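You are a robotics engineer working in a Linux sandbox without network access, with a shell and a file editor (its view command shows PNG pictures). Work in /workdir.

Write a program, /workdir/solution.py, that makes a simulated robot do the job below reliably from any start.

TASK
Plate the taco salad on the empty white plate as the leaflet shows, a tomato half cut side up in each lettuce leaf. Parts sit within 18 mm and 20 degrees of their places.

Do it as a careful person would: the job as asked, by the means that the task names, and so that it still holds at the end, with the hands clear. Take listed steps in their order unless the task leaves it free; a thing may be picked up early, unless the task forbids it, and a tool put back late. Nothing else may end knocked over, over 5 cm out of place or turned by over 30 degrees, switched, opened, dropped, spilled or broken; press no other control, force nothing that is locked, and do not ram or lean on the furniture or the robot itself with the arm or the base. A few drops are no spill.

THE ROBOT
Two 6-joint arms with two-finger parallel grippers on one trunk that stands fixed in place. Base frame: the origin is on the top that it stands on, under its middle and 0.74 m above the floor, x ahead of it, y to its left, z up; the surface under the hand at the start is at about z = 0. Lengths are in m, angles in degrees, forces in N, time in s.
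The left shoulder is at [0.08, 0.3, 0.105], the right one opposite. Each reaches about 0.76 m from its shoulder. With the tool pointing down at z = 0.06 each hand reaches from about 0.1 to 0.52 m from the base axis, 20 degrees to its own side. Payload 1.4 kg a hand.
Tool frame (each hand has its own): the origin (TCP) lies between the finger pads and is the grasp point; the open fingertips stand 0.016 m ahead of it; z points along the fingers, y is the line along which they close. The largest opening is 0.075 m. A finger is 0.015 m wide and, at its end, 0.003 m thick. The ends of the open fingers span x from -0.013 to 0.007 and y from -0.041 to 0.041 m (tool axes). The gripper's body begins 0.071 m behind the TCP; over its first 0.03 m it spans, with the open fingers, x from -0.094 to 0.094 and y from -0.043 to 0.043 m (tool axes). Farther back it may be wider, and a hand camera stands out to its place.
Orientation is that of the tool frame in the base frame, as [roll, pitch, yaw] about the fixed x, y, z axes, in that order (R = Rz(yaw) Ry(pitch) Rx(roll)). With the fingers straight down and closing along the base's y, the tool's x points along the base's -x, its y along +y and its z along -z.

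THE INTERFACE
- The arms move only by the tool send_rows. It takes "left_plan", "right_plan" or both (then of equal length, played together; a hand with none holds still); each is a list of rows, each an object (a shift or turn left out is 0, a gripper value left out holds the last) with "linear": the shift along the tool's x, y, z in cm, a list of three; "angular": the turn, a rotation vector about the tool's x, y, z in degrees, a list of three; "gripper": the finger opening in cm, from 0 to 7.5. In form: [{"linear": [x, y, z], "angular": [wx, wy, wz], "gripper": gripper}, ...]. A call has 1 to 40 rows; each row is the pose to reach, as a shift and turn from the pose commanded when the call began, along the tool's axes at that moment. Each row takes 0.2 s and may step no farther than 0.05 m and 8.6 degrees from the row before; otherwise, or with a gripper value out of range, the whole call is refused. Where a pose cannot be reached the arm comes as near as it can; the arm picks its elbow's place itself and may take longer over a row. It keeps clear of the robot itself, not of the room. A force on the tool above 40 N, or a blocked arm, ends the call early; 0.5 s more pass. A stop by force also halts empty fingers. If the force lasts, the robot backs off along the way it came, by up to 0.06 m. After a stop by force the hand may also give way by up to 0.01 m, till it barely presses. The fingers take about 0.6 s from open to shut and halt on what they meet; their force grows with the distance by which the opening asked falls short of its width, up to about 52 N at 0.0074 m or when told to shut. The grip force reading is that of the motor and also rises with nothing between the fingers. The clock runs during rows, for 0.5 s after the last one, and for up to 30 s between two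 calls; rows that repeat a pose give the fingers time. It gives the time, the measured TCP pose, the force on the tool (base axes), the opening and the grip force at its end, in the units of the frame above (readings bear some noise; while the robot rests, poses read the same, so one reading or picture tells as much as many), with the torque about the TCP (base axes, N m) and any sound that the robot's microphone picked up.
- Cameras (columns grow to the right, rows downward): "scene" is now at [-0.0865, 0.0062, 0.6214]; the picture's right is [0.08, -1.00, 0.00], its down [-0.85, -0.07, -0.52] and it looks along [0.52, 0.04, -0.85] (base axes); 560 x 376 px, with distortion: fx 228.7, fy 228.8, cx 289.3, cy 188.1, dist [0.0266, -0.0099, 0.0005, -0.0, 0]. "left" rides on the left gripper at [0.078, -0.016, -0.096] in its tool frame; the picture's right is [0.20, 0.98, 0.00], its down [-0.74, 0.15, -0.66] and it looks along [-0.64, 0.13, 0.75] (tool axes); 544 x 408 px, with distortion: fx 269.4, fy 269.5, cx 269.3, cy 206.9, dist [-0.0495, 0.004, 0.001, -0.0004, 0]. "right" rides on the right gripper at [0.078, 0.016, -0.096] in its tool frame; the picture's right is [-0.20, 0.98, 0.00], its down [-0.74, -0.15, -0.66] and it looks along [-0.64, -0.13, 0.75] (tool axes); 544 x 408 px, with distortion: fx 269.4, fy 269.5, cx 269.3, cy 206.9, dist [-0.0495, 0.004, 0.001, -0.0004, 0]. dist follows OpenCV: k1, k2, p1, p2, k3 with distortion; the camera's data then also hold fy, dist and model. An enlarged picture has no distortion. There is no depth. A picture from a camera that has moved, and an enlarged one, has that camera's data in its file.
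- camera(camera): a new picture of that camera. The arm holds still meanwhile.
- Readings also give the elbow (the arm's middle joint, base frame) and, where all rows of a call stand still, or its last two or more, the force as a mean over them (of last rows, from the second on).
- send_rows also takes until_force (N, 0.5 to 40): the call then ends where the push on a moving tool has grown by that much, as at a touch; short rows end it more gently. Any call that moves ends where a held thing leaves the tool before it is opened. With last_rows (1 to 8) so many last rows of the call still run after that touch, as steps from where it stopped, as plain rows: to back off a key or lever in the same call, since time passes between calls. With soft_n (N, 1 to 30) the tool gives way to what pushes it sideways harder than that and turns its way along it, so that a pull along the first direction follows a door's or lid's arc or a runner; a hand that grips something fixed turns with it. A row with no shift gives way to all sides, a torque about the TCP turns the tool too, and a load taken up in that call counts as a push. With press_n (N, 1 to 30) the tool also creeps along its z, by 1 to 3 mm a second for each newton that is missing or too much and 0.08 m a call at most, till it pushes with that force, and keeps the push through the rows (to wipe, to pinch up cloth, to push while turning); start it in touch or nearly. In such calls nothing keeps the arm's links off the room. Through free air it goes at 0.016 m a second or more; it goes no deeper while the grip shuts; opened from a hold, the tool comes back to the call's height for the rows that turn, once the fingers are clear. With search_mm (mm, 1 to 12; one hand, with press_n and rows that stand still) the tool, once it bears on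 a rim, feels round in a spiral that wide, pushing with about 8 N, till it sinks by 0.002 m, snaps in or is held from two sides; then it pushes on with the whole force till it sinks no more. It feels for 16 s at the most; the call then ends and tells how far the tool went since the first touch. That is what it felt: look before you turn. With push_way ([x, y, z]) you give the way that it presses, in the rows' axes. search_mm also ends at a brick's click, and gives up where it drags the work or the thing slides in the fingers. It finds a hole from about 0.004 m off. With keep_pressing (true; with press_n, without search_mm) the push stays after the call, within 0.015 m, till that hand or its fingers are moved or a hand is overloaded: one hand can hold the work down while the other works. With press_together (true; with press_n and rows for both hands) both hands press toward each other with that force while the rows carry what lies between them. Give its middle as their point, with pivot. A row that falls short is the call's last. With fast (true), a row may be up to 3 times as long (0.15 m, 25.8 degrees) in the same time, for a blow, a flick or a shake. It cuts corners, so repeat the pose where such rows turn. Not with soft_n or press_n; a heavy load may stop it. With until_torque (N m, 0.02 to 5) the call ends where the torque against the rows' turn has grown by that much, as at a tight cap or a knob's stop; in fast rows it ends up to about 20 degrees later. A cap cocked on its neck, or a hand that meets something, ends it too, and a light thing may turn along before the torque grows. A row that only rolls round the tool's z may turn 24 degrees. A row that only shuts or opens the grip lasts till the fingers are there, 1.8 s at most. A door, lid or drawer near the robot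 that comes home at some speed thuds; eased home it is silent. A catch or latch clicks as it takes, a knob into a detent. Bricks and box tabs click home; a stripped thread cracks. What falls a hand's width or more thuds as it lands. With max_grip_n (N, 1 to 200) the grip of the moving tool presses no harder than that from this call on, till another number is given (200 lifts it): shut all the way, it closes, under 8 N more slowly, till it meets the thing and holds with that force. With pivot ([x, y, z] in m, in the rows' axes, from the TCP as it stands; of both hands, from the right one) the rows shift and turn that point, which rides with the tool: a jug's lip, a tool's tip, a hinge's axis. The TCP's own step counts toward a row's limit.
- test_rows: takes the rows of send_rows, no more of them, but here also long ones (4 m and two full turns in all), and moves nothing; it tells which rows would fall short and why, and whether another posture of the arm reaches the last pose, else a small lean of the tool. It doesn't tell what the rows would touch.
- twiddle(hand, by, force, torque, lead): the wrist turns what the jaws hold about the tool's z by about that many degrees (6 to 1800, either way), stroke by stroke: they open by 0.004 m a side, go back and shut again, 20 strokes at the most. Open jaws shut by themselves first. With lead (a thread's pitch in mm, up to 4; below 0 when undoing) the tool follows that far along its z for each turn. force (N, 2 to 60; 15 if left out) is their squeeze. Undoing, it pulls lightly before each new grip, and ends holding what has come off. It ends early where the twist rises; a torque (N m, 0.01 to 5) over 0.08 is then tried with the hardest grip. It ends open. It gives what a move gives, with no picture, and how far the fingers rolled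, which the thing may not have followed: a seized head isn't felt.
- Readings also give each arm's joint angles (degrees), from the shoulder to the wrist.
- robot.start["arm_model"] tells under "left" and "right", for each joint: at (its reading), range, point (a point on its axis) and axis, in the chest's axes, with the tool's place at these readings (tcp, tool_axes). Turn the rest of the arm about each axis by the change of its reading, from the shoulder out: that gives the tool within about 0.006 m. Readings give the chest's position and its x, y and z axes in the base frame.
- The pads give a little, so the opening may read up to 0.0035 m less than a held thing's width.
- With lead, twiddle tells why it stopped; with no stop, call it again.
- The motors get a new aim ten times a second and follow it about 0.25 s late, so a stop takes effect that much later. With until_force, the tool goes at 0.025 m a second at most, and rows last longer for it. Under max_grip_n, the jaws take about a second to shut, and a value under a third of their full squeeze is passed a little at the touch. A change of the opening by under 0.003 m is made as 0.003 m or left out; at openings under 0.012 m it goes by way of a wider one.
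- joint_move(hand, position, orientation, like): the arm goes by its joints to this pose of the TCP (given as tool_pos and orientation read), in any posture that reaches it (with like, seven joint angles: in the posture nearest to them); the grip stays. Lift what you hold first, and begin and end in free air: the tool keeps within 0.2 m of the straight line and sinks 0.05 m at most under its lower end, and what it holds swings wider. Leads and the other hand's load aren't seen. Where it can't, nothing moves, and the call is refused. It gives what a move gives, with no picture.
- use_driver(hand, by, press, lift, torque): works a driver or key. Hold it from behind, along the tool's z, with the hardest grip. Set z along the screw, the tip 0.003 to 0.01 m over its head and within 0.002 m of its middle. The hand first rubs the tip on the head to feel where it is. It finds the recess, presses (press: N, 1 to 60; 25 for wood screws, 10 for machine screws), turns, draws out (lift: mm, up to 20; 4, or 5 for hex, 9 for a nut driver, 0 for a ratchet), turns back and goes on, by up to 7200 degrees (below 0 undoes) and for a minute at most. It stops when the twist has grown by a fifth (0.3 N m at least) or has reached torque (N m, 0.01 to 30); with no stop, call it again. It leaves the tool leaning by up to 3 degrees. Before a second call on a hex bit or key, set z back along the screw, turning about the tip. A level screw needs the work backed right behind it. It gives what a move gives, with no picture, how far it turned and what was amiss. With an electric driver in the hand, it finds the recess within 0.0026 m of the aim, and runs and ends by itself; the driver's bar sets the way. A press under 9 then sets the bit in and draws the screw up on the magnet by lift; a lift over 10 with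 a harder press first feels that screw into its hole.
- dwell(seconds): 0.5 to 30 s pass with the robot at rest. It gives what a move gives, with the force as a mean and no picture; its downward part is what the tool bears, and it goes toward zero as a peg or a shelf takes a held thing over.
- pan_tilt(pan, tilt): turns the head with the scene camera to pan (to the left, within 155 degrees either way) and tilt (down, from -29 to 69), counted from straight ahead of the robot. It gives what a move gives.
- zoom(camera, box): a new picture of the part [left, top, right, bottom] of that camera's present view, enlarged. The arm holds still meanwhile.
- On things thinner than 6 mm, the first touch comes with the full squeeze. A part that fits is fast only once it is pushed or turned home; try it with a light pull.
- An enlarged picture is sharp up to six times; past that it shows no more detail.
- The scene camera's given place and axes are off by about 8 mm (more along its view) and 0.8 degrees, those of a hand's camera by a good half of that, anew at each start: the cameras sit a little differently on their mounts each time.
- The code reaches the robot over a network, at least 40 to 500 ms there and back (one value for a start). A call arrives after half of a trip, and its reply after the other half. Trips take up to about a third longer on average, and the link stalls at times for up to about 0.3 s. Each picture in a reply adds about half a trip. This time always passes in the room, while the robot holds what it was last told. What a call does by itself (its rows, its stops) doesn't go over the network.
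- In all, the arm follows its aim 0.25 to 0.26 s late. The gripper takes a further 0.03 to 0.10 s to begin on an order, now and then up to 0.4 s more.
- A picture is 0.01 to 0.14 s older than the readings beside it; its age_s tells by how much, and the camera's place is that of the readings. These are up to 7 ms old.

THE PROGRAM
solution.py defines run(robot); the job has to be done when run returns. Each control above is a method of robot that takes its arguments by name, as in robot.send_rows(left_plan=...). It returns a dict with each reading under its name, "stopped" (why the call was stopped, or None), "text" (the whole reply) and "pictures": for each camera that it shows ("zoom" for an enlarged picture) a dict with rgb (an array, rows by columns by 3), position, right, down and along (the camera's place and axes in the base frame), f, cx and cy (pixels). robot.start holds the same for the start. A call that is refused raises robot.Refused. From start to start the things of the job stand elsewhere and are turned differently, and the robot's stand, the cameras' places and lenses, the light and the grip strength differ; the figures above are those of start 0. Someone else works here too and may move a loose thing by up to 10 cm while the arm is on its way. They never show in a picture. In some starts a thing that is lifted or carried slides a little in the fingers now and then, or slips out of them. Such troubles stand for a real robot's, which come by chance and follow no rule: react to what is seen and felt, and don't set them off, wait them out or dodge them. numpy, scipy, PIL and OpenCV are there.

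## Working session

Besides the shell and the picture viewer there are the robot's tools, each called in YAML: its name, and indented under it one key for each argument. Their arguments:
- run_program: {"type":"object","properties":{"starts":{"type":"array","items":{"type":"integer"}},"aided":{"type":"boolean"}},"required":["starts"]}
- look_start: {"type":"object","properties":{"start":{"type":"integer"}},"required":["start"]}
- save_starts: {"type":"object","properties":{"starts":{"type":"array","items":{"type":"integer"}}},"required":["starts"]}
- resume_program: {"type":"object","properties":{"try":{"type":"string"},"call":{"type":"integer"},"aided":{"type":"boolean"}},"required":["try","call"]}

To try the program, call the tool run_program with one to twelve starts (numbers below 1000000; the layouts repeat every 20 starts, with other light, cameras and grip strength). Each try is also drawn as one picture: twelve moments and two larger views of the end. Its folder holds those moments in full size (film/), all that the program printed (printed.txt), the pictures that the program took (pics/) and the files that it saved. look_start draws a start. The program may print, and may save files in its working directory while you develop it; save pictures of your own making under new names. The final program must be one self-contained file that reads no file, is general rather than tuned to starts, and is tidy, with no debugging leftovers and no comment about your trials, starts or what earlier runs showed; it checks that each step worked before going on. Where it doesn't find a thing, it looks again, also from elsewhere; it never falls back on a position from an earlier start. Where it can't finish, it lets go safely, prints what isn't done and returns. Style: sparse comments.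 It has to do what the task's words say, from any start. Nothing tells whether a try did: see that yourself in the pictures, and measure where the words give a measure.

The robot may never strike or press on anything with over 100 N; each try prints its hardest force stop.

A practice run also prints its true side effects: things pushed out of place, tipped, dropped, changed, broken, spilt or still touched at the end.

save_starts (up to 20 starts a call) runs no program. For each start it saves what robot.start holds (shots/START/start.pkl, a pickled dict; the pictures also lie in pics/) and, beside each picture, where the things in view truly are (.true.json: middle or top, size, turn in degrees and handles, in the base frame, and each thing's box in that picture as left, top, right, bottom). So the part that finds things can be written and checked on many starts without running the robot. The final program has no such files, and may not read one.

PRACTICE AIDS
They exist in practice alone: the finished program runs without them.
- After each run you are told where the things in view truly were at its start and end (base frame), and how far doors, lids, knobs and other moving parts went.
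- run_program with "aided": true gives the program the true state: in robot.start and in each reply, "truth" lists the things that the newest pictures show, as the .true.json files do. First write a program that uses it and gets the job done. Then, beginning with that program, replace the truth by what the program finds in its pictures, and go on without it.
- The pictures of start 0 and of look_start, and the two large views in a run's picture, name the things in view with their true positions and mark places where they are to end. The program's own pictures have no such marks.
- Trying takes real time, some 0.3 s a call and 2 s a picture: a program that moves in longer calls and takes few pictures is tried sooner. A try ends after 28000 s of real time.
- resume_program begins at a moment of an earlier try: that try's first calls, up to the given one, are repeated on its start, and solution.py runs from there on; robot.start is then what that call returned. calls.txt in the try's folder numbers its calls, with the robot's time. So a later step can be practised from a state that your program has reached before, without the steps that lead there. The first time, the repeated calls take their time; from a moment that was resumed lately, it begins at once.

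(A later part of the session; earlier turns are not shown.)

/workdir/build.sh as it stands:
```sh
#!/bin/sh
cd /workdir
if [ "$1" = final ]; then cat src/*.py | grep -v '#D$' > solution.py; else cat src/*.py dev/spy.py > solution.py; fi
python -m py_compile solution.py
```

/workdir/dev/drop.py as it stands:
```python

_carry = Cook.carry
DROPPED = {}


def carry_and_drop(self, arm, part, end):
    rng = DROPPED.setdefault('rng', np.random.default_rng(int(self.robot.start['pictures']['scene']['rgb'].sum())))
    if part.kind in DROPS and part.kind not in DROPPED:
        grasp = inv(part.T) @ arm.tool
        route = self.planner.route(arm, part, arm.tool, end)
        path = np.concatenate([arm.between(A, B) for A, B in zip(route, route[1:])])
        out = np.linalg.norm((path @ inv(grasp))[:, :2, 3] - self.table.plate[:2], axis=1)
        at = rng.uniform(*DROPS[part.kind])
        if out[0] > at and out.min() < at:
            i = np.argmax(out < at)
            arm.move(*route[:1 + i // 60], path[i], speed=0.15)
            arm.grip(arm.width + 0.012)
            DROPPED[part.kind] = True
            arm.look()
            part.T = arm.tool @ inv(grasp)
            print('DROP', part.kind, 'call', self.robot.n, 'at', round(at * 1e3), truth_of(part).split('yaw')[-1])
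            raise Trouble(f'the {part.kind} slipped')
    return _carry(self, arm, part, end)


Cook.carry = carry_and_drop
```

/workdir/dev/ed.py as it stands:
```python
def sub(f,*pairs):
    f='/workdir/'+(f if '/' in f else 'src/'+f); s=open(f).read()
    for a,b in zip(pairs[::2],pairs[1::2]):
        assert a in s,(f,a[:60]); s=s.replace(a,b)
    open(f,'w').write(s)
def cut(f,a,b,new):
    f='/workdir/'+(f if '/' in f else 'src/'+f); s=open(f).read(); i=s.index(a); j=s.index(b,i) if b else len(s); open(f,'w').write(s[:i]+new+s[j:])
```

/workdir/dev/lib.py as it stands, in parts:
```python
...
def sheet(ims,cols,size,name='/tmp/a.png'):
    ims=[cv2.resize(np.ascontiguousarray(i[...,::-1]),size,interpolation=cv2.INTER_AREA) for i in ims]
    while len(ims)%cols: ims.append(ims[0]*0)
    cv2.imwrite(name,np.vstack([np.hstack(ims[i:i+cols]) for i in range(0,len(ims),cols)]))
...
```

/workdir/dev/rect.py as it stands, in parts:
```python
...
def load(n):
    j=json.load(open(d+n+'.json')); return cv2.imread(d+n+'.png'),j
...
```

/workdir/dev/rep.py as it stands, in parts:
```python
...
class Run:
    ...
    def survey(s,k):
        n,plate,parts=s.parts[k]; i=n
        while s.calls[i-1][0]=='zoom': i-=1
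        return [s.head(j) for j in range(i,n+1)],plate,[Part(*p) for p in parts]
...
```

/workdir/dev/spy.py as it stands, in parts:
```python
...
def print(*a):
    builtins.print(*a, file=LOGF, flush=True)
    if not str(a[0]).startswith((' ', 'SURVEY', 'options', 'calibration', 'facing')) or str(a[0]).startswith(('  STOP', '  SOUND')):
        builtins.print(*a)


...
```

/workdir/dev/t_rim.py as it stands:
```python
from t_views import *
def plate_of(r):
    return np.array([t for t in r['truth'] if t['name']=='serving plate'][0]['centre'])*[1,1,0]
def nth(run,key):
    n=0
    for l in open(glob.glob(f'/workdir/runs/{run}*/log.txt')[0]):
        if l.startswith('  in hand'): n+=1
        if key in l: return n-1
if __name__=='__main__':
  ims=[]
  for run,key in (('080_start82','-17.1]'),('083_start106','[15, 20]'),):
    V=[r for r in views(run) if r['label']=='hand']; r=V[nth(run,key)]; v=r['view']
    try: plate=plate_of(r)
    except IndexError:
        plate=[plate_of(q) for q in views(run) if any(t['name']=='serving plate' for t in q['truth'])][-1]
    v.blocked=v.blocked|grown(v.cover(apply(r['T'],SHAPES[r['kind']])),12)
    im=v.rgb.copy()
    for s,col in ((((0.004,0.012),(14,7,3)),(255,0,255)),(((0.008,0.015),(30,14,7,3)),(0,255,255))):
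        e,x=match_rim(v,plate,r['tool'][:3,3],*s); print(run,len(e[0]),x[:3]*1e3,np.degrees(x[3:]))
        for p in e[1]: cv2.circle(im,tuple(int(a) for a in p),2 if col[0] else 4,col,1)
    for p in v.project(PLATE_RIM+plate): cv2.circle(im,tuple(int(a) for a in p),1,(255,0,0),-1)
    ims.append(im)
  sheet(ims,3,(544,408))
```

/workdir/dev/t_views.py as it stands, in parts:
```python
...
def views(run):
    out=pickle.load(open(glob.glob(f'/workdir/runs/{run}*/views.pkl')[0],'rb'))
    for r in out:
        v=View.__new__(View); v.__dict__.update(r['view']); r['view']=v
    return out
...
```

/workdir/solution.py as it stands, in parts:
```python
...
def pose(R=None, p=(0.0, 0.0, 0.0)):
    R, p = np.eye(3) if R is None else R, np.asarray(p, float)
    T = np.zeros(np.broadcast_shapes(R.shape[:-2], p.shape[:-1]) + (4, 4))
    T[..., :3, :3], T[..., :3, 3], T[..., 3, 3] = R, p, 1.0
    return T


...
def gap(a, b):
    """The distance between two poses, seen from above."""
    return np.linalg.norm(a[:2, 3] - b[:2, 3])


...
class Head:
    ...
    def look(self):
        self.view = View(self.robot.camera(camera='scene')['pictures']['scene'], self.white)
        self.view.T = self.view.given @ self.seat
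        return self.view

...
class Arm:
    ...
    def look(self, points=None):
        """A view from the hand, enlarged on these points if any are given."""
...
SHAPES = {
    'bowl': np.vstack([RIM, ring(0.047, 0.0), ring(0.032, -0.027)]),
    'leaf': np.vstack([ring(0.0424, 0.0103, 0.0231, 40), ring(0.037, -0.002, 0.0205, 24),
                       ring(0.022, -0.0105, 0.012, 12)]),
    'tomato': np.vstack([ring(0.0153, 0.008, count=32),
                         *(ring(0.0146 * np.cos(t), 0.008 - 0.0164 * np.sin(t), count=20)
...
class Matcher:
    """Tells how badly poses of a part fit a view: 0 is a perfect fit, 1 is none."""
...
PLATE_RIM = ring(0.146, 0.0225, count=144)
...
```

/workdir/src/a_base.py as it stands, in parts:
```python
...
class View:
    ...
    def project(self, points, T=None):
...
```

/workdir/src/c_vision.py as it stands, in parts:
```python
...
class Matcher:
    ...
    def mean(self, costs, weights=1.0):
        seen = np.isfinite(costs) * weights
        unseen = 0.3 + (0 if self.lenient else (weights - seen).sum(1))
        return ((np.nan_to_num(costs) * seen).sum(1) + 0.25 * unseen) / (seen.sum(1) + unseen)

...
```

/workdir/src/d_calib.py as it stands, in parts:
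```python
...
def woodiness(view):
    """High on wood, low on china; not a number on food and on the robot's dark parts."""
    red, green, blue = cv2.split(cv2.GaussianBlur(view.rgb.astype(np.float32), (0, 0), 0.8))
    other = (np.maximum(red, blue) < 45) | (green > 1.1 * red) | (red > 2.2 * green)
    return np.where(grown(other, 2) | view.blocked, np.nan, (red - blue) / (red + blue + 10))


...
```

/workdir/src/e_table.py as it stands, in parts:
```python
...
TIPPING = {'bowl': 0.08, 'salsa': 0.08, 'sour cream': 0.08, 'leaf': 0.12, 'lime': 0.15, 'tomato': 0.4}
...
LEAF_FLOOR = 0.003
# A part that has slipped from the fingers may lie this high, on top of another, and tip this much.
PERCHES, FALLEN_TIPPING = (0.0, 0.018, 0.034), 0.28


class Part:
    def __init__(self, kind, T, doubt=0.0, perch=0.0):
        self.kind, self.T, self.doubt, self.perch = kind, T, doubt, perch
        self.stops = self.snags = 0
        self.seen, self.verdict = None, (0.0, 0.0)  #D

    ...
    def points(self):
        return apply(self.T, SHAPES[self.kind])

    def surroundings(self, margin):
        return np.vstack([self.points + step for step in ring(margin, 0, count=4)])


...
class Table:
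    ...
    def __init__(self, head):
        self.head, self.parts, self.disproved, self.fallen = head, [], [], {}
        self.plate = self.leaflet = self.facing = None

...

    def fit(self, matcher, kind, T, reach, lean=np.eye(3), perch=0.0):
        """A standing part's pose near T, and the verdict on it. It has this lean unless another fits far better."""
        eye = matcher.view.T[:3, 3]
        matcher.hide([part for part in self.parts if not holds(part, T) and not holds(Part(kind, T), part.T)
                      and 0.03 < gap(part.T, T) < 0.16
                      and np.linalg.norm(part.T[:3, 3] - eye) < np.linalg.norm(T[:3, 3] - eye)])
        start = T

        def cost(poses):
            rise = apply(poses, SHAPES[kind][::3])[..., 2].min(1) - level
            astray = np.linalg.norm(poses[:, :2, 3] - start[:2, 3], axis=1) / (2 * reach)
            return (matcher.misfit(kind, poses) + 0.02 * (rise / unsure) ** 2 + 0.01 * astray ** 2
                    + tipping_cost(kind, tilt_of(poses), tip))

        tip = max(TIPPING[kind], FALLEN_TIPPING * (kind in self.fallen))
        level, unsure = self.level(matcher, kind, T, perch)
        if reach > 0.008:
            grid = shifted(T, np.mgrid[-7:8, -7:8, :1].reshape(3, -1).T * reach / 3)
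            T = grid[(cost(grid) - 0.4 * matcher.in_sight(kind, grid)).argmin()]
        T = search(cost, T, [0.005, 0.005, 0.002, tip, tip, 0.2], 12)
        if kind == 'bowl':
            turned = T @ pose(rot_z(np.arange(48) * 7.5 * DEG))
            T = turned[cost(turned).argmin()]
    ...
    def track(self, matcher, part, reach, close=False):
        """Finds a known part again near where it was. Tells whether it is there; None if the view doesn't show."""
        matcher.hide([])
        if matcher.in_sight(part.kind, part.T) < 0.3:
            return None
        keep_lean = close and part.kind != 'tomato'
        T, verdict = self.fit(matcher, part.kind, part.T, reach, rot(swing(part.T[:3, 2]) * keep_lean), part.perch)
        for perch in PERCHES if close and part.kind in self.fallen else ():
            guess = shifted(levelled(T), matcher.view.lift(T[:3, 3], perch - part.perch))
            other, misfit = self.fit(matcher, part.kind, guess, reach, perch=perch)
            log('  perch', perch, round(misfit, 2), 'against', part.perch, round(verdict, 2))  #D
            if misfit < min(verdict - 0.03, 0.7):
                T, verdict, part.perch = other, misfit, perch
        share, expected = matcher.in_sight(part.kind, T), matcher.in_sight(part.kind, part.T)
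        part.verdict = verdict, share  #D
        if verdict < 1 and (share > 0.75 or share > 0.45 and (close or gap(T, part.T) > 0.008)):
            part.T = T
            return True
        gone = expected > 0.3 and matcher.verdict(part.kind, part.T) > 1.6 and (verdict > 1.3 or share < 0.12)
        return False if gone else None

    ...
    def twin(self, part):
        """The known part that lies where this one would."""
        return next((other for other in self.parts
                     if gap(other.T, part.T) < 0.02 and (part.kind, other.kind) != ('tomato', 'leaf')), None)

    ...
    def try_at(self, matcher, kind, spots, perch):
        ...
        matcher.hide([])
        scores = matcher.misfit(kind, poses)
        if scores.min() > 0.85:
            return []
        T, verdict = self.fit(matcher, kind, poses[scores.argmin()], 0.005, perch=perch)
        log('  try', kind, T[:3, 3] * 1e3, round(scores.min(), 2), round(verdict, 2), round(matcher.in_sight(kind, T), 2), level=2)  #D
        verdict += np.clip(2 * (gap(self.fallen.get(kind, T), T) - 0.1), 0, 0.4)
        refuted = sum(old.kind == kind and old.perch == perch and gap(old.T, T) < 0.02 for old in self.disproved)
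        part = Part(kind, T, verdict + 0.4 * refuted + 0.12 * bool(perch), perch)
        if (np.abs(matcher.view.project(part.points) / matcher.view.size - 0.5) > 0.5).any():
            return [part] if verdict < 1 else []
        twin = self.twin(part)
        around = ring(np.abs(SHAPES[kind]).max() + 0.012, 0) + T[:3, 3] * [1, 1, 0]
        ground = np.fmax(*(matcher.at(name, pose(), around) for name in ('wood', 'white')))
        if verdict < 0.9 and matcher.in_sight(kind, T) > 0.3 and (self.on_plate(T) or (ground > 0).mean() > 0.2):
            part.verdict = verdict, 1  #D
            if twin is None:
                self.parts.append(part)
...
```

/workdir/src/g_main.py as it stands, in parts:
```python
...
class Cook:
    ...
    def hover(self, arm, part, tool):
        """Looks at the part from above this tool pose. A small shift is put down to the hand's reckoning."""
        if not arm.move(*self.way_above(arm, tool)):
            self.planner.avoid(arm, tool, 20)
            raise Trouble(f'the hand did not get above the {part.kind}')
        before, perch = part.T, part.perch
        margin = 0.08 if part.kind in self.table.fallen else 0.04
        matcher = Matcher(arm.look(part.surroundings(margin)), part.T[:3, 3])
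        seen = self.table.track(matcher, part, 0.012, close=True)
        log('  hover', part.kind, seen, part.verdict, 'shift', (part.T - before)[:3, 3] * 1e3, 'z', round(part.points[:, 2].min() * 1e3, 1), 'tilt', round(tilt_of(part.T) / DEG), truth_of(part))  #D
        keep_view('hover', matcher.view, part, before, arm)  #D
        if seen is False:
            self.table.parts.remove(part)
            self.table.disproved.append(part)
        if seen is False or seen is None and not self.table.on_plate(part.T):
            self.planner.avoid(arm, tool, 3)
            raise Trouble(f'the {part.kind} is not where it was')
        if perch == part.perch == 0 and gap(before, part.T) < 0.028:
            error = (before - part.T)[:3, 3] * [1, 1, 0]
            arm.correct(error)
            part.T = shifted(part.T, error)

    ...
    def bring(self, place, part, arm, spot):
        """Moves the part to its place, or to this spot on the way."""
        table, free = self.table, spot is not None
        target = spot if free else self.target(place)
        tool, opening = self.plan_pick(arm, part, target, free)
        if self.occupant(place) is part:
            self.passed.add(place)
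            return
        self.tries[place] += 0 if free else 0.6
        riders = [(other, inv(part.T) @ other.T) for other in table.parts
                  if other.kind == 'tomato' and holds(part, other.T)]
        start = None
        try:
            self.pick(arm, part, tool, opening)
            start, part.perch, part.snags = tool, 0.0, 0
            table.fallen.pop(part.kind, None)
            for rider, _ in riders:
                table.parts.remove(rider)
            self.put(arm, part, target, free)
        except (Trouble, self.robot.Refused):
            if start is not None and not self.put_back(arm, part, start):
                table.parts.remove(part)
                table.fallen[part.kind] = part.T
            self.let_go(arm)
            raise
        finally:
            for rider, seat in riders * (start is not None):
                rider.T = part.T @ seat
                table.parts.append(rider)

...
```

```bash
cd /workdir/dev; cat > e.py <<'E'
from ed import *
sub('e_table.py',
'''    def __init__(self, kind, T, doubt=0.0, perch=0.0):
        self.kind, self.T, self.doubt, self.perch = kind, T, doubt, perch
''','''    def __init__(self, kind, T, doubt=0.0, perch=0.0, fell=False):
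        self.kind, self.T, self.doubt, self.perch, self.fell = kind, T, doubt, perch, fell
''',
"""# A part that has slipped from the fingers may lie this high, on top of another, and tip this much.
PERCHES, FALLEN_TIPPING = (0.0, 0.018, 0.034), 0.28
""","""# A part that has slipped from the fingers may lie this high, on top of another, and tip more than usual.
PERCHES = (0.0, 0.018, 0.034)
FALLEN_TIPPING = {**TIPPING, 'bowl': 0.16, 'salsa': 0.28, 'sour cream': 0.28}
""",
"tip = max(TIPPING[kind], FALLEN_TIPPING * (kind in self.fallen))","tip = (FALLEN_TIPPING if kind in self.fallen else TIPPING)[kind]",
"if close and part.kind in self.fallen else ()","if close and part.fell else ()",
"            if misfit < min(verdict - 0.03, 0.7):","            if misfit < min(verdict - 0.03, 0.7) and self.borne(other, perch, part):",
'''    def fit(self, matcher,''','''    def borne(self, T, perch, part=None):
        """Whether anything but this part stands high enough under the pose to bear a part at this height."""
        tops = [other.points[:, 2].max() for other in self.parts
                if other is not part and gap(other.T, T) < np.abs(SHAPES[other.kind]).max() + 0.015]
        on_rim = abs(gap(T, pose(p=self.plate)) - 0.138) < 0.018
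        return perch < max([PLATE_RIM[0, 2] * on_rim, *tops]) + 0.006

    def fit(self, matcher,''',
"part = Part(kind, T, verdict + 0.4 * refuted + 0.12 * bool(perch), perch)\n",
"""part = Part(kind, T, verdict + 0.4 * refuted + 0.12 * bool(perch), perch, kind in self.fallen)
        if not self.borne(T, perch, self.twin(part) if self.twin(part) and self.twin(part).kind == kind else None):
            return []
""")
sub('e_table.py',
"""        if not self.borne(T, perch, self.twin(part) if self.twin(part) and self.twin(part).kind == kind else None):
            return []
""","""        if not self.borne(part):
            return []
""",
'''    def borne(self, T, perch, part=None):
        """Whether anything but this part stands high enough under the pose to bear a part at this height."""
        tops = [other.points[:, 2].max() for other in self.parts
                if other is not part and gap(other.T, T) < np.abs(SHAPES[other.kind]).max() + 0.015]
        on_rim = abs(gap(T, pose(p=self.plate)) - 0.138) < 0.018
        return perch < max([PLATE_RIM[0, 2] * on_rim, *tops]) + 0.006
''','''    def borne(self, part):
        """Whether something under the part stands high enough to bear it on its perch."""
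        tops = [other.points[:, 2].max() for other in self.parts
                if not other.fell and gap(other.T, part.T) < np.abs(SHAPES[other.kind]).max() + 0.015]
        on_rim = abs(gap(part.T, pose(p=self.plate)) - 0.138) < 0.018
        return part.perch < max([PLATE_RIM[0, 2] * on_rim, *tops]) + 0.006
''',
"self.borne(other, perch, part)","self.borne(Part(part.kind, other, perch=perch))")
sub('g_main.py',"margin = 0.08 if part.kind in self.table.fallen else 0.04\n        matcher = Matcher(arm.look(part.surroundings(margin)), part.T[:3, 3])",
"matcher = Matcher(arm.look(part.surroundings(0.08 if part.fell else 0.04)), part.T[:3, 3])",
"""            start, part.perch, part.snags = tool, 0.0, 0
            table.fallen.pop(part.kind, None)
""","""            if part.fell:
                table.fallen.pop(part.kind, None)
            start, part.perch, part.snags, part.fell = tool, 0.0, 0, False
""")
E
python e.py; cd ..; ./build.sh; (cat dev/drop.py; echo "DROPS={'bowl':(0.06,0.22),'leaf':(0.10,0.18),'salsa':(0.15,0.25)}") >> solution.py; python -m py_compile solution.py; awk 'length>120 && !/#D$/' src/*.py
```

```text
(no output)
```

run_program:
  starts: [130,131,132,133]
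  aided: true

```text
start 130: the program ran to its end; ended at 1550 s after 788 calls; force stops 0; side effects: none; picture: runs/086_start130/film.png
truly, at the start (base frame, m): serving plate middle [0.36, 0.1, 0.012], turned -90.0 degrees; filled tortilla bowl middle [0.399, 0.455, 0.034], turned 82.0 degrees; salsa pot middle [0.279, 0.343, 0.022], turned 16.0 degrees; sour cream pot middle [0.203, 0.326, 0.015], turned 33.0 degrees; lettuce leaf middle [0.267, -0.14, 0.018], turned -86.0 degrees; vine tomato half middle [0.489, -0.311, 0.008], turned -54.0 degrees; lettuce leaf middle [0.35, -0.14, 0.018], turned -91.0 degrees; vine tomato half middle [0.398, -0.218, 0.015], turned 89.0 degrees; lettuce leaf middle [0.435, -0.114, 0.018], turned -99.0 degrees; vine tomato half middle [0.352, -0.321, 0.01], turned -108.0 degrees; lime wedge middle [0.311, -0.255, 0.019], turned -90.0 degrees; lime wedge middle [0.172, -0.078, 0.012], turned 29.0 degrees; prep board middle [0.353, 0.396, 0.004], turned -79.0 degrees; prep board middle [0.35, -0.195, 0.004], turned -90.0 degrees; plating leaflet middle [0.625, 0.1, 0.133], turned -90.0 degrees; checked tea towel middle [0.367, 0.635, 0.024], its own corners [[0.404, 0.584, 0.001], [0.246, 0.652, 0.001], [0.293, 0.568, 0.001], [0.553, 0.699, 0.001]], 17% lying open
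truly, at the end (base frame, m): serving plate middle [0.36, 0.1, 0.012], turned -90.0 degrees; filled tortilla bowl middle [0.362, 0.102, 0.033], turned -91.0 degrees; salsa pot middle [0.276, 0.139, 0.021], turned 1.0 degrees; sour cream pot middle [0.276, 0.062, 0.021], turned -46.0 degrees; lettuce leaf middle [0.457, 0.097, 0.017], turned 89.0 degrees; vine tomato half middle [0.411, 0.196, 0.017], turned -172.0 degrees; lettuce leaf middle [0.395, 0.014, 0.017], turned -160.0 degrees; vine tomato half middle [0.396, 0.014, 0.017], turned 114.0 degrees; lettuce leaf middle [0.41, 0.193, 0.017], turned 141.0 degrees; vine tomato half middle [0.46, 0.097, 0.017], turned 11.0 degrees; lime wedge middle [0.323, 0.187, 0.018], turned 25.0 degrees; lime wedge middle [0.32, 0.016, 0.018], turned 154.0 degrees; checked tea towel middle [0.367, 0.635, 0.024], its own corners [[0.404, 0.584, 0.001], [0.246, 0.652, 0.001], [0.293, 0.568, 0.001], [0.553, 0.699, 0.001]], 17% lying open; prep board middle [0.353, 0.396, 0.004], turned -79.0 degrees
DROP bowl call 59 at 73  1 ttilt 0 z 0.033
the bowl slipped; looking again
DROP leaf call 119 at 160  19 ttilt 0 z 0.011
the leaf slipped; looking again
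the fingers missed the leaf; looking again
the fingers missed the leaf; looking again
the fingers missed the leaf; looking again
the fingers missed the leaf; looking again
the fingers missed the leaf; looking again
the fingers missed the leaf; looking again
DROP salsa call 490 at 229  27 ttilt 0 z 0.022
the salsa slipped; looking again
the fingers missed the leaf; looking again
  STOP 637 stopped in row 1 (left hand): the held thing left the tool; the commanded pose is now the measured one
the fingers missed the tomato; looking again
Not done: leaf at 68 degrees, tomato at 68 degrees
FINAL tries {('leaf', 68): 5.0, ('leaf', -68): 2.0, ('tomato', 68): 5.2, ('salsa', 156): 2.0} cpu 109
SCORE bow3/-1 lea7/-1 lea18/-17 lea2/-2 tom9 tom21 tom3 sou1 sal2 lim5/0 lim2/-1

start 131: the program ran to its end; ended at 767 s after 528 calls; force stops 0; side effects: none; picture: runs/086_start131/film.png
truly, at the start (base frame, m): serving plate middle [0.297, 0.003, 0.012], turned 91.0 degrees; filled tortilla bowl middle [0.344, 0.375, 0.034], turned -28.0 degrees; salsa pot middle [0.199, 0.296, 0.015], turned 155.0 degrees; sour cream pot middle [0.26, 0.244, 0.022], turned 76.0 degrees; lettuce leaf middle [0.164, -0.198, 0.011], turned -23.0 degrees; vine tomato half middle [0.386, -0.374, 0.015], turned 148.0 degrees; lettuce leaf middle [0.265, -0.237, 0.018], turned -85.0 degrees; vine tomato half middle [0.487, -0.26, 0.011], turned -80.0 degrees; lettuce leaf middle [0.471, -0.4, 0.018], turned 81.0 degrees; vine tomato half middle [0.403, -0.258, 0.015], turned -93.0 degrees; lime wedge middle [0.311, -0.355, 0.019], turned -90.0 degrees; lime wedge middle [0.256, -0.355, 0.019], turned -84.0 degrees; prep board middle [0.355, 0.28, 0.004], turned -99.0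 degrees; prep board middle [0.35, -0.295, 0.004], turned -90.0 degrees; checked tea towel middle [0.367, 0.535, 0.024], its own corners [[0.404, 0.484, 0.001], [0.246, 0.552, 0.001], [0.293, 0.468, 0.001], [0.553, 0.599, 0.001]], 17% lying open; plating leaflet middle [0.622, 0.005, 0.133], turned -90.0 degrees
truly, at the end (base frame, m): serving plate middle [0.297, 0.003, 0.012], turned 91.0 degrees; filled tortilla bowl middle [0.298, 0.005, 0.033], turned -90.0 degrees; salsa pot middle [0.213, 0.04, 0.021], turned -4.0 degrees; sour cream pot middle [0.214, -0.035, 0.021], turned -74.0 degrees; lettuce leaf middle [0.389, 0.008, 0.017], turned 91.0 degrees; vine tomato half middle [0.388, 0.009, 0.017], turned -98.0 degrees; lettuce leaf middle [0.332, -0.083, 0.017], turned -158.0 degrees; vine tomato half middle [0.33, 0.095, 0.017], turned -19.0 degrees; lettuce leaf middle [0.331, 0.096, 0.017], turned 158.0 degrees; vine tomato half middle [0.33, -0.084, 0.017], turned -67.0 degrees; lime wedge middle [0.261, -0.078, 0.018], turned 155.0 degrees; lime wedge middle [0.26, 0.086, 0.018], turned 25.0 degrees; checked tea towel middle [0.367, 0.535, 0.024], its own corners [[0.404, 0.484, 0.001], [0.246, 0.552, 0.001], [0.293, 0.468, 0.001], [0.553, 0.599, 0.001]], 17% lying open
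DROP bowl call 59 at 183  -12 ttilt 15 z 0.035
the bowl slipped; looking again
  STOP 82 stopped in row 1 (left hand): the held thing left the tool; the commanded pose is now the measured one
DROP leaf call 118 at 134  28 ttilt 0 z 0.017
the leaf slipped; looking again
  STOP 144 stopped in row 1 (right hand): the held thing left the tool; the commanded pose is now the measured one
  STOP 241 stopped in row 1 (left hand): the held thing left the tool; the commanded pose is now the measured one
  STOP 339 stopped in row 11 (right hand): the held thing left the tool; the commanded pose is now the measured one
DROP salsa call 373 at 172  57 ttilt 0 z 0.015
the salsa slipped; looking again
The taco salad is plated.
FINAL tries {('bowl', None): 2.0, ('leaf', -68): 2.0, ('salsa', 156): 2.0} cpu 73
SCORE bow2/0 lea5/1 lea9/0 lea2/0 tom6 tom8 tom3 sou1 sal1 lim2/0 lim3/0

start 132: the program ran to its end; ended at 888 s after 510 calls; force stops 0; side effects: none; picture: runs/086_start132/film.png
truly, at the start (base frame, m): serving plate middle [0.344, 0.01, 0.012], turned -92.0 degrees; filled tortilla bowl middle [0.493, 0.336, 0.033], turned 88.0 degrees; salsa pot middle [0.311, 0.32, 0.022], turned -52.0 degrees; sour cream pot middle [0.302, 0.226, 0.022], turned 43.0 degrees; lettuce leaf middle [0.24, -0.22, 0.018], turned 163.0 degrees; vine tomato half middle [0.476, -0.385, 0.015], turned 121.0 degrees; lettuce leaf middle [0.35, -0.24, 0.018], turned -91.0 degrees; vine tomato half middle [0.405, -0.42, 0.01], turned 15.0 degrees; lettuce leaf middle [0.46, -0.207, 0.018], turned 126.0 degrees; vine tomato half middle [0.336, -0.417, 0.011], turned 8.0 degrees; lime wedge middle [0.311, -0.355, 0.019], turned -90.0 degrees; lime wedge middle [0.256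, -0.355, 0.019], turned -84.0 degrees; prep board middle [0.354, 0.281, 0.004], turned -92.0 degrees; prep board middle [0.35, -0.295, 0.004], turned -90.0 degrees; checked tea towel middle [0.367, 0.535, 0.024], its own corners [[0.404, 0.484, 0.001], [0.246, 0.552, 0.001], [0.293, 0.468, 0.001], [0.553, 0.599, 0.001]], 17% lying open; plating leaflet middle [0.625, 0.0, 0.133], turned -90.0 degrees
truly, at the end (base frame, m): serving plate middle [0.344, 0.01, 0.012], turned -92.0 degrees; filled tortilla bowl middle [0.343, 0.014, 0.033], turned -91.0 degrees; salsa pot middle [0.26, 0.044, 0.021], turned -33.0 degrees; sour cream pot middle [0.26, -0.027, 0.021], turned -140.0 degrees; lettuce leaf middle [0.381, 0.096, 0.017], turned -23.0 degrees; vine tomato half middle [0.378, -0.071, 0.017], turned 7.0 degrees; lettuce leaf middle [0.438, 0.012, 0.017], turned -91.0 degrees; vine tomato half middle [0.441, 0.012, 0.017], turned 99.0 degrees; lettuce leaf middle [0.38, -0.072, 0.017], turned 22.0 degrees; vine tomato half middle [0.382, 0.096, 0.017], turned 176.0 degrees; lime wedge middle [0.306, 0.091, 0.018], turned 25.0 degrees; lime wedge middle [0.307, -0.072, 0.018], turned 155.0 degrees; checked tea towel middle [0.367, 0.535, 0.024], its own corners [[0.404, 0.484, 0.001], [0.246, 0.552, 0.001], [0.293, 0.468, 0.001], [0.553, 0.599, 0.001]], 17% lying open
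DROP bowl call 60 at 213  40 ttilt 0 z 0.034
the bowl slipped; looking again
  STOP 86 stopped in row 11 (left hand): the held thing left the tool; the commanded pose is now the measured one
DROP leaf call 123 at 113  16 ttilt 0 z 0.017
the leaf slipped; looking again
  STOP 149 stopped in row 1 (right hand): the held thing left the tool; the commanded pose is now the measured one
  STOP 242 stopped in row 1 (left hand): the held thing left the tool; the commanded pose is now the measured one
DROP salsa call 392 at 219  -51 ttilt 0 z 0.022
the salsa slipped; looking again
The taco salad is plated.
FINAL tries {('leaf', -68): 2.0, ('salsa', 156): 2.0} cpu 73
SCORE bow4/-1 lea4/-1 lea3/-1 lea3/0 tom6 tom4 tom3 sou1 sal3 lim2/0 lim2/0

start 133: the program ran to its end; ended at 1484 s after 1147 calls; force stops 0; side effects: none; picture: runs/086_start133/film.png
truly, at the start (base frame, m): serving plate middle [0.286, 0.154, 0.012], turned -92.0 degrees; filled tortilla bowl middle [0.443, 0.448, 0.033], turned -85.0 degrees; salsa pot middle [0.198, 0.358, 0.022], turned 83.0 degrees; sour cream pot middle [0.262, 0.369, 0.022], turned -84.0 degrees; lettuce leaf middle [0.174, -0.079, 0.018], turned 151.0 degrees; vine tomato half middle [0.414, -0.194, 0.015], turned 105.0 degrees; lettuce leaf middle [0.3, -0.09, 0.018], turned -91.0 degrees; vine tomato half middle [0.404, -0.252, 0.015], turned 6.0 degrees; lettuce leaf middle [0.33, -0.266, 0.016], turned 106.0 degrees; vine tomato half middle [0.315, -0.175, 0.015], turned -90.0 degrees; lime wedge middle [0.261, -0.205, 0.019], turned -90.0 degrees; lime wedge middle [0.206, -0.205, 0.019], turned -84.0 degrees; prep board middle [0.305, 0.418, 0.004], turned -90.0 degrees; prep board middle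 [0.3, -0.145, 0.004], turned -90.0 degrees; plating leaflet middle [0.565, 0.116, 0.133], turned -93.0 degrees; checked tea towel middle [0.317, 0.685, 0.024], its own corners [[0.354, 0.634, 0.001], [0.196, 0.702, 0.001], [0.243, 0.618, 0.001], [0.503, 0.749, 0.001]], 17% lying open
truly, at the end (base frame, m): serving plate middle [0.286, 0.156, 0.012], turned -92.0 degrees; filled tortilla bowl middle [0.369, 0.303, 0.04], turned -85.0 degrees; salsa pot middle [0.202, 0.193, 0.021], turned 72.0 degrees; sour cream pot middle [0.2, 0.119, 0.021], turned -110.0 degrees; lettuce leaf middle [0.375, 0.159, 0.017], turned 90.0 degrees; vine tomato half middle [0.318, 0.243, 0.017], turned 108.0 degrees; lettuce leaf middle [0.323, 0.069, 0.017], turned -160.0 degrees; vine tomato half middle [0.404, -0.252, 0.015], turned 6.0 degrees; lettuce leaf middle [0.322, 0.24, 0.017], turned 159.0 degrees; vine tomato half middle [0.376, 0.16, 0.017], turned -133.0 degrees; lime wedge middle [0.246, 0.072, 0.018], turned 156.0 degrees; lime wedge middle [0.247, 0.24, 0.018], turned 26.0 degrees; checked tea towel middle [0.317, 0.685, 0.024], its own corners [[0.354, 0.634, 0.001], [0.196, 0.702, 0.001], [0.243, 0.618, 0.001], [0.503, 0.749, 0.001]], 17% lying open; prep board middle [0.304, 0.423, 0.004], turned -88.0 degrees
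DROP bowl call 61 at 154  -1 ttilt 32 z 0.042
the bowl slipped; looking again
DROP leaf call 172 at 136  26 ttilt 28 z 0.022
the leaf slipped; looking again
the leaf slipped; looking again
the fingers missed the leaf; looking again
the plate is not where it was; looking again
the plate is not where it was; looking again
the plate is not where it was; looking again
the plate is not where it was; looking again
the plate is not where it was; looking again
DROP salsa call 818 at 193  -51 ttilt 0 z 0.022
the salsa slipped; looking again
the plate is not where it was; looking again
the plate is not where it was; looking again
Not done: bowl, tomato at -68 degrees
FINAL tries {('bowl', None): 5, ('leaf', 68): 2.2, ('leaf', -68): 3.0, ('tomato', -68): 5.0, ('salsa', 156): 2.0} cpu 219
SCORE bow169/5t29 lea4/0 lea2/1 lea4/-2 tom4 tom3 tom105 sou3 sal1 lim2/1 lim2/1
```

```bash
cd /workdir; sed -n '/DROP leaf/,/DROP salsa/p' runs/086_start130/log.txt | grep -v "^  miss \[" | cut -c1-165 | head -75; echo; grep -B3 "plate is not" runs/086_start133/log.txt | grep "rim\|hand" | cut -c1-150 | head -8
```

```text
DROP leaf call 119 at 160  19 ttilt 0 z 0.011
the leaf slipped; looking again
SURVEY 133 11  worst leaf 0.51 bow3/3
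options [(3.8, -68, 'r', False), (4.1, -68, 'r', False)]
  hover leaf True (0.45 0.68) shift [-37.4 -45.5   1.7] z 8.6 tilt 0 | err [-3.7  0.8  1.1] yaw 2 ttilt 0 z 0.018
  hover leaf True (0.42 1.00) shift [-0.9 -1.3 -1.8] z 6.8 tilt 0 | err [-4.6 -0.5 -0.7] yaw 2 ttilt 0 z 0.018
  shut True 0.0443 1.7 tilt 8 opening 56 elbow 109
  detour 29 1.03 0.87
  in hand 0.42 [-0.8 -0.6 -0.4] [2.1 3.  0.8] 0.0443 2.0 | err [-3.9  2.5  0.1] yaw 1 ttilt 1 z 0.054
  rim [34, 34] 37 [ 0.4 -0.1  0.8]
  set down 2.8 tilt 13 lean 6 off [ 1.3 -3.2  2.1] elbow 45
  rim [66, 66] 66 [0.3 0.6 0.5]
  put (0.53 1.00) [ 1.2 -1.7  1.3] yaw -3 tilt 0 | err [-2.2  2.6  0.8] yaw -0 ttilt 0 z 0.017
SURVEY 166 11  worst leaf 0.52 bow3/3 lea1/4
options [(8.0, 0, 'l', False), (8.8, 68, 'r', True)]
  hover leaf True (0.36 1.00) shift [ 1.5 -5.9  2.9] z 10.1 tilt 0 | err [ 1.8 -3.1  2.6] yaw 2 ttilt 0 z 0.018
  shut True 0.0443 3.3 tilt 10 opening 68 elbow 47
  detour 27 3.09 1.78
  in hand 0.31 [ 0.7 -1.   0.8] [ 2.2 -0.1  0.2] 0.0443 2.5 | err [-1.5  5.6  0.1] yaw 2 ttilt 10 z 0.09
  rim [53, 53] 50 [-1.  -2.5 -0. ]
  set down 7.7 tilt 11 lean 12 off [3.5 0.  3.4] elbow 60
  rim [67, 67] 68 [-0.1 -0.2  0.1]
  put (0.47 1.00) [ 6.8 -2.9  1. ] yaw -1 tilt 0 | err [-2.   2.9  0.5] yaw 1 ttilt 0 z 0.017
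SURVEY 199 11  worst leaf 0.51 bow2/4 lea4/3 lea1/4
options [(16.2, 68, 'r', True), (18.6, 68, 'l', True)]
  perch 0.0 0.34 against 0.0 0.34
  perch 0.018 0.61 against 0.0 0.34
  perch 0.034 1.72 against 0.0 0.34
  hover leaf True (0.34 1.00) shift [ 2.7 -0.6 -6.5] z -0.8 tilt 0 | err [-2.7  3.5 -1.3] yaw -0 ttilt 0 z 0.011
  relieved 11.6 [-0.3 -0.3 14.7]
  shut False 0.0561 0.0 tilt 8 opening 56 elbow 57
the fingers missed the leaf; looking again
SURVEY 217 11  worst leaf 0.5 bow2/4 lea4/3 lea1/4
options [(19.2, 68, 'l', False), (72.5, 68, 'r', False)]
  perch 0.0 0.39 against 0.0 0.39
  perch 0.018 0.41 against 0.0 0.39
  perch 0.034 0.77 against 0.0 0.39
  hover leaf True (0.39 1.00) shift [ 4.3 -1.5 -3.3] z 2.3 tilt 0 | err [-0.8  2.6  1.8] yaw 1 ttilt 0 z 0.011
  blocked [-0.3 -1.1 14. ]
  shut False 0.0561 0.1 tilt 0 opening 56 elbow 42
the fingers missed the leaf; looking again
SURVEY 234 11  worst leaf 0.51 bow2/4 lea4/3 lea1/4
options [(21.1, 68, 'l', False), (72.5, 68, 'r', False)]
  perch 0.0 0.34 against 0.0 0.34
  perch 0.018 0.4 against 0.0 0.34
  perch 0.034 2.16 against 0.0 0.34
  hover leaf True (0.34 1.00) shift [ 6.2 -1.8 -5.5] z 0.3 tilt 0 | err [ 0.8  2.3 -0.2] yaw 1 ttilt 0 z 0.011
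  blocked [-2.5 -7.3 12.6]
  shut False 0.0561 0.0 tilt 20 opening 56 elbow 43
the fingers missed the leaf; looking again
SURVEY 251 11  worst bowl 0.43 bow3/4 lea4/3 lea1/4
options [(28.7, 68, 'l', False), (83.0, 68, 'r', False)]
  perch 0.0 0.4 against 0.0 0.4
  perch 0.018 0.43 against 0.0 0.4
  perch 0.034 0.62 against 0.0 0.4
  hover leaf True (0.40 1.00) shift [ 2.3 -1.9  1.4] z 1.6 tilt 0 | err [1.9 1.2 1.1] yaw 1 ttilt 0 z 0.011
  blocked [ 0.4 -0.4 13.3]
  shut False 0.0561 0.0 tilt 0 opening 56 elbow 41
the fingers missed the leaf; looking again
SURVEY 268 11  worst bowl 0.42 bow2/4 lea4/3 lea1/4
options [(24.7, 68, 'l', False), (73.8, 68, 'r', False)]
  perch 0.0 0.44 against 0.0 0.44
  perch 0.018 0.49 against 0.0 0.44
  perch 0.034 0.82 against 0.0 0.44
  hover leaf True (0.44 1.00) shift [ 6.4 -2.3 -4.8] z 0.8 tilt 0 | err [1.5 1.4 0.3] yaw 0 ttilt 0 z 0.011
  blocked [-1.8  1.3 17.3]
  shut False 0.0561 0.1 tilt 8 opening 56 elbow 50
the fingers missed the leaf; looking again
SURVEY 285 11  worst bowl 0.43 bow2/4 lea4/3 lea1/4
options [(25.9, 68, 'l', False), (72.9, 68, 'r', False)]
  perch 0.0 0.47 against 0.0 0.47
  perch 0.018 0.52 against 0.0 0.47
  perch 0.034 0.67 against 0.0 0.47
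  hover leaf True (0.47 1.00) shift [ 6.5 -2.1 -4. ] z 2.0 tilt 0 | err [1.1 1.4 1.5] yaw -0 ttilt 0 z 0.011
  relieved 11.3 [-0.1  1.1 13.5]

  in hand 0.76 [-0.  -0.   0.2] [-0.1  0.4 -0. ] 0.0286 1.4 | err [-5.3 -1.7 -2.7] yaw -75 ttilt 6 z 0.069
  rim [3, 3] 52 [0.  1.  0.5]
  in hand 0.23 [ 0.6 -0.7  0.6] [-0.3  0.5  0.2] 0.029 2.2 | err [-2.9 -2.2 -2.5] yaw -65 ttilt 5 z 0.071
  rim [6, 5] 50 [ 1.4 -0.2  0.8]
  in hand 0.42 [ 0.1 -1.1  0.2] [-0.1  0.5  0. ] 0.0286 2.1 | err [-3.1 -2.5 -1.3] yaw -58 ttilt 5 z 0.068
  rim [1, 2] 51 [0.6 2.5 0.3]
  in hand 0.26 [ 0.7 -1.2  0.6] [-0.   0.4 -0.1] 0.0288 2.1 | err [-3.5 -2.3 -2.4] yaw -75 ttilt 6 z 0.069
  rim [3, 3] 49 [0.3 1.7 0.8]
```

```bash
cd /workdir/dev; cat > t_x.py <<'E'
from rep import *
from t_rim import nth
R=Run('086_start133'); plate=R.parts[8][1]; ims=[]
V=[r for r in views('086_start133') if r['label']=='hand']
for key in ('[3, 3] 52','[1, 2] 51'):
    r=V[nth('086_start133',key)]; v=r['view']; im=v.rgb.copy(); w=woodiness(v)
    for p in v.project(PLATE_RIM+plate): cv2.circle(im,tuple(int(a) for a in p),1,(255,0,0),-1)
    ims+=[im,np.repeat(np.nan_to_num(w*400).clip(0,255).astype(np.uint8)[...,None],3,2)]
vs,plate,parts=R.survey(1); ims+=[vs[1].rgb,vs[2].rgb]
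sheet(ims,3,(544,408))
E
python t_x.py
```

```text
(no output)
```

View /tmp/a.png

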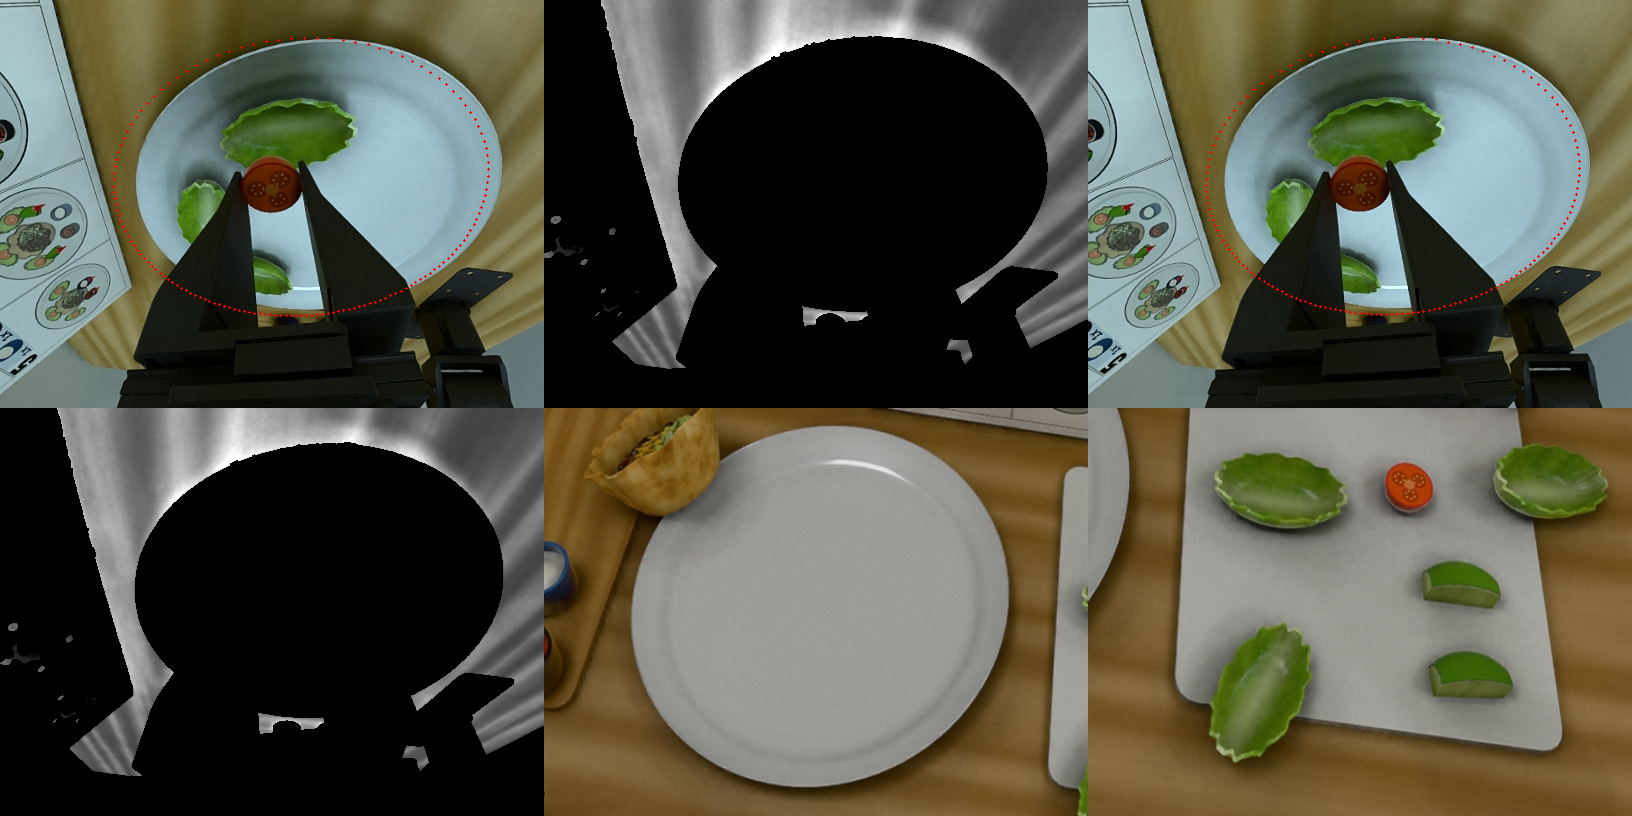

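```bash
cd /workdir/dev; cat > t_x.py <<'E'
from rep import *
W={}
for f in sorted(glob.glob('/workdir/runs/0[678]*/views.pkl')):
    for r in pickle.load(open(f,'rb')):
        W[f.split('/')[3][4:],r['side']]=r['view']['white']
K=list(W); A=np.array([W[k] for k in K],float); print(len(K))
for name,x in (('g/r',A[:,1]/A[:,0]),('g/b',A[:,1]/A[:,2]),('max',A.max(1)/100)):
    o=np.argsort(x); print(name,[(K[i][0][5:],K[i][1][0],round(x[i],2)) for i in [*o[:4],*o[-5:]]], 'mean',x.mean().round(3),'sd',x.std().round(3))
E
python t_x.py; head -2 ../runs/086_start133/log.txt | cut -c1-330
```

```text
118
g/r [('87', 'l', 0.94), ('88', 'r', 0.94), ('132', 'l', 0.94), ('77', 'r', 0.95), ('59', 'l', 1.06), ('59', 'r', 1.06), ('120', 'r', 1.08), ('43', 'l', 1.1), ('133', 'r', 1.21)] mean 0.994 sd 0.036
g/b [('133', 'r', 0.94), ('54', 'r', 0.98), ('43', 'l', 0.98), ('85', 'l', 0.98), ('62', 'r', 1.12), ('130', 'l', 1.12), ('87', 'l', 1.12), ('87', 'r', 1.13), ('62', 'l', 1.14)] mean 1.048 sd 0.035
max [('72', 'r', 1.18), ('82', 'l', 1.37), ('78', 'r', 1.38), ('7', 'r', 1.41), ('130', 'r', 2.1), ('55', 'r', 2.11), ('63', 'l', 2.15), ('54', 'r', 2.17), ('55', 'l', 2.17)] mean 1.708 sd 0.202
calibration [-0.2 -0.6 10.7 -0.2  0.1  0.1] [(array([ 0.5, -0.9,  0.7, -1.3,  1. ,  6.1]), array([-6.2, -2.7,  9.8])), (array([ 0.1,  0.8,  1.3,  1.8,  0.3, -0. ]), array([-3.3, -1.8, -1.5]))] 11.164109804063504
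facing 0.604281826366305 -2.4 plate [289.1 154.5   0. ]
```

```bash
cd /workdir/dev; cat > e.py <<'E'
from ed import *
sub('d_calib.py',
"    other = (np.maximum(red, blue) < 45) | (green > 1.1 * red) | (red > 2.2 * green)\n",
"""    dark = np.maximum(red, blue) < min(45, 0.26 * np.percentile(green[::4, ::4], 95))
    other = dark | (green > 1.1 * red) & (green > 1.3 * blue) | (red > 2.2 * green)
""")
E
python e.py; ls ../shots | tr '\n' ' '; ls ../shots/0 ../shots/0/pics; cat ../shots/0/pics/*scene.true.json | head -c 500
```

```text
0 1 10 11 12 13 14 15 16 17 18 19 2 3 4 5 6 7 8 9 ../shots/0:
pics
start.pkl

../shots/0/pics:
000_left.json
000_left.png
000_left.true.json
000_right.json
000_right.png
000_right.true.json
000_scene.json
000_scene.png
000_scene.true.json
{"time_s": 0.0, "things": [{"name": "serving plate", "centre": [0.356, -0.005, 0.012], "size": [0.292, 0.292, 0.024], "yaw": -93.0, "tilt": 0, "foot_top_z": [0.0, 0.024], "box": [253, 136, 344, 210]}, {"name": "filled tortilla bowl", "centre": [0.444, 0.346, 0.034], "size": [0.118, 0.118, 0.054], "yaw": -146.0, "tilt": 0, "foot_top_z": [0.007, 0.061], "box": [177, 122, 212, 153]}, {"name": "salsa pot", "centre": [0.308, 0.285, 0.022], "size": [0.045, 0.045, 0.03], "yaw": 76.0, "tilt": 0, "foot_t
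```

save_starts:
  starts: [200,201,202,203,204,205,206,207,208,209,210,211,212,213,214,215,216,217,218,219]

```text
shots/200: start.pkl, pics/000_scene.true.json, pics/000_right.true.json, pics/000_left.true.json
shots/201: start.pkl, pics/000_scene.true.json, pics/000_right.true.json, pics/000_left.true.json
shots/202: start.pkl, pics/000_scene.true.json, pics/000_right.true.json, pics/000_left.true.json
shots/203: start.pkl, pics/000_scene.true.json, pics/000_right.true.json, pics/000_left.true.json
shots/204: start.pkl, pics/000_scene.true.json, pics/000_right.true.json, pics/000_left.true.json
shots/205: start.pkl, pics/000_scene.true.json, pics/000_right.true.json, pics/000_left.true.json
shots/206: start.pkl, pics/000_scene.true.json, pics/000_right.true.json, pics/000_left.true.json
shots/207: start.pkl, pics/000_scene.true.json, pics/000_right.true.json, pics/000_left.true.json
shots/208: start.pkl, pics/000_scene.true.json, pics/000_right.true.json, pics/000_left.true.json
shots/209: start.pkl, pics/000_scene.true.json, pics/000_right.true.json, pics/000_left.true.json
shots/210: start.pkl, pics/000_scene.true.json, pics/000_right.true.json, pics/000_left.true.json
shots/211: start.pkl, pics/000_scene.true.json, pics/000_right.true.json, pics/000_left.true.json
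shots/212: start.pkl, pics/000_scene.true.json, pics/000_right.true.json, pics/000_left.true.json
shots/213: start.pkl, pics/000_scene.true.json, pics/000_right.true.json, pics/000_left.true.json
shots/214: start.pkl, pics/000_scene.true.json, pics/000_right.true.json, pics/000_left.true.json
shots/215: start.pkl, pics/000_scene.true.json, pics/000_right.true.json, pics/000_left.true.json
shots/216: start.pkl, pics/000_scene.true.json, pics/000_right.true.json, pics/000_left.true.json
shots/217: start.pkl, pics/000_scene.true.json, pics/000_right.true.json, pics/000_left.true.json
shots/218: start.pkl, pics/000_scene.true.json, pics/000_right.true.json, pics/000_left.true.json
shots/219: start.pkl, pics/000_scene.true.json, pics/000_right.true.json, pics/000_left.true.json
```

save_starts:
  starts: [220,221,222,223,224,225,226,227,228,229,230,231,232,233,234,235,236,237,238,239]

```text
shots/220: start.pkl, pics/000_scene.true.json, pics/000_right.true.json, pics/000_left.true.json
shots/221: start.pkl, pics/000_scene.true.json, pics/000_right.true.json, pics/000_left.true.json
shots/222: start.pkl, pics/000_scene.true.json, pics/000_right.true.json, pics/000_left.true.json
shots/223: start.pkl, pics/000_scene.true.json, pics/000_right.true.json, pics/000_left.true.json
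shots/224: start.pkl, pics/000_scene.true.json, pics/000_right.true.json, pics/000_left.true.json
shots/225: start.pkl, pics/000_scene.true.json, pics/000_right.true.json, pics/000_left.true.json
shots/226: start.pkl, pics/000_scene.true.json, pics/000_right.true.json, pics/000_left.true.json
shots/227: start.pkl, pics/000_scene.true.json, pics/000_right.true.json, pics/000_left.true.json
shots/228: start.pkl, pics/000_scene.true.json, pics/000_right.true.json, pics/000_left.true.json
shots/229: start.pkl, pics/000_scene.true.json, pics/000_right.true.json, pics/000_left.true.json
shots/230: start.pkl, pics/000_scene.true.json, pics/000_right.true.json, pics/000_left.true.json
shots/231: start.pkl, pics/000_scene.true.json, pics/000_right.true.json, pics/000_left.true.json
shots/232: start.pkl, pics/000_scene.true.json, pics/000_right.true.json, pics/000_left.true.json
shots/233: start.pkl, pics/000_scene.true.json, pics/000_right.true.json, pics/000_left.true.json
shots/234: start.pkl, pics/000_scene.true.json, pics/000_right.true.json, pics/000_left.true.json
shots/235: start.pkl, pics/000_scene.true.json, pics/000_right.true.json, pics/000_left.true.json
shots/236: start.pkl, pics/000_scene.true.json, pics/000_right.true.json, pics/000_left.true.json
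shots/237: start.pkl, pics/000_scene.true.json, pics/000_right.true.json, pics/000_left.true.json
shots/238: start.pkl, pics/000_scene.true.json, pics/000_right.true.json, pics/000_left.true.json
shots/239: start.pkl, pics/000_scene.true.json, pics/000_right.true.json, pics/000_left.true.json
```

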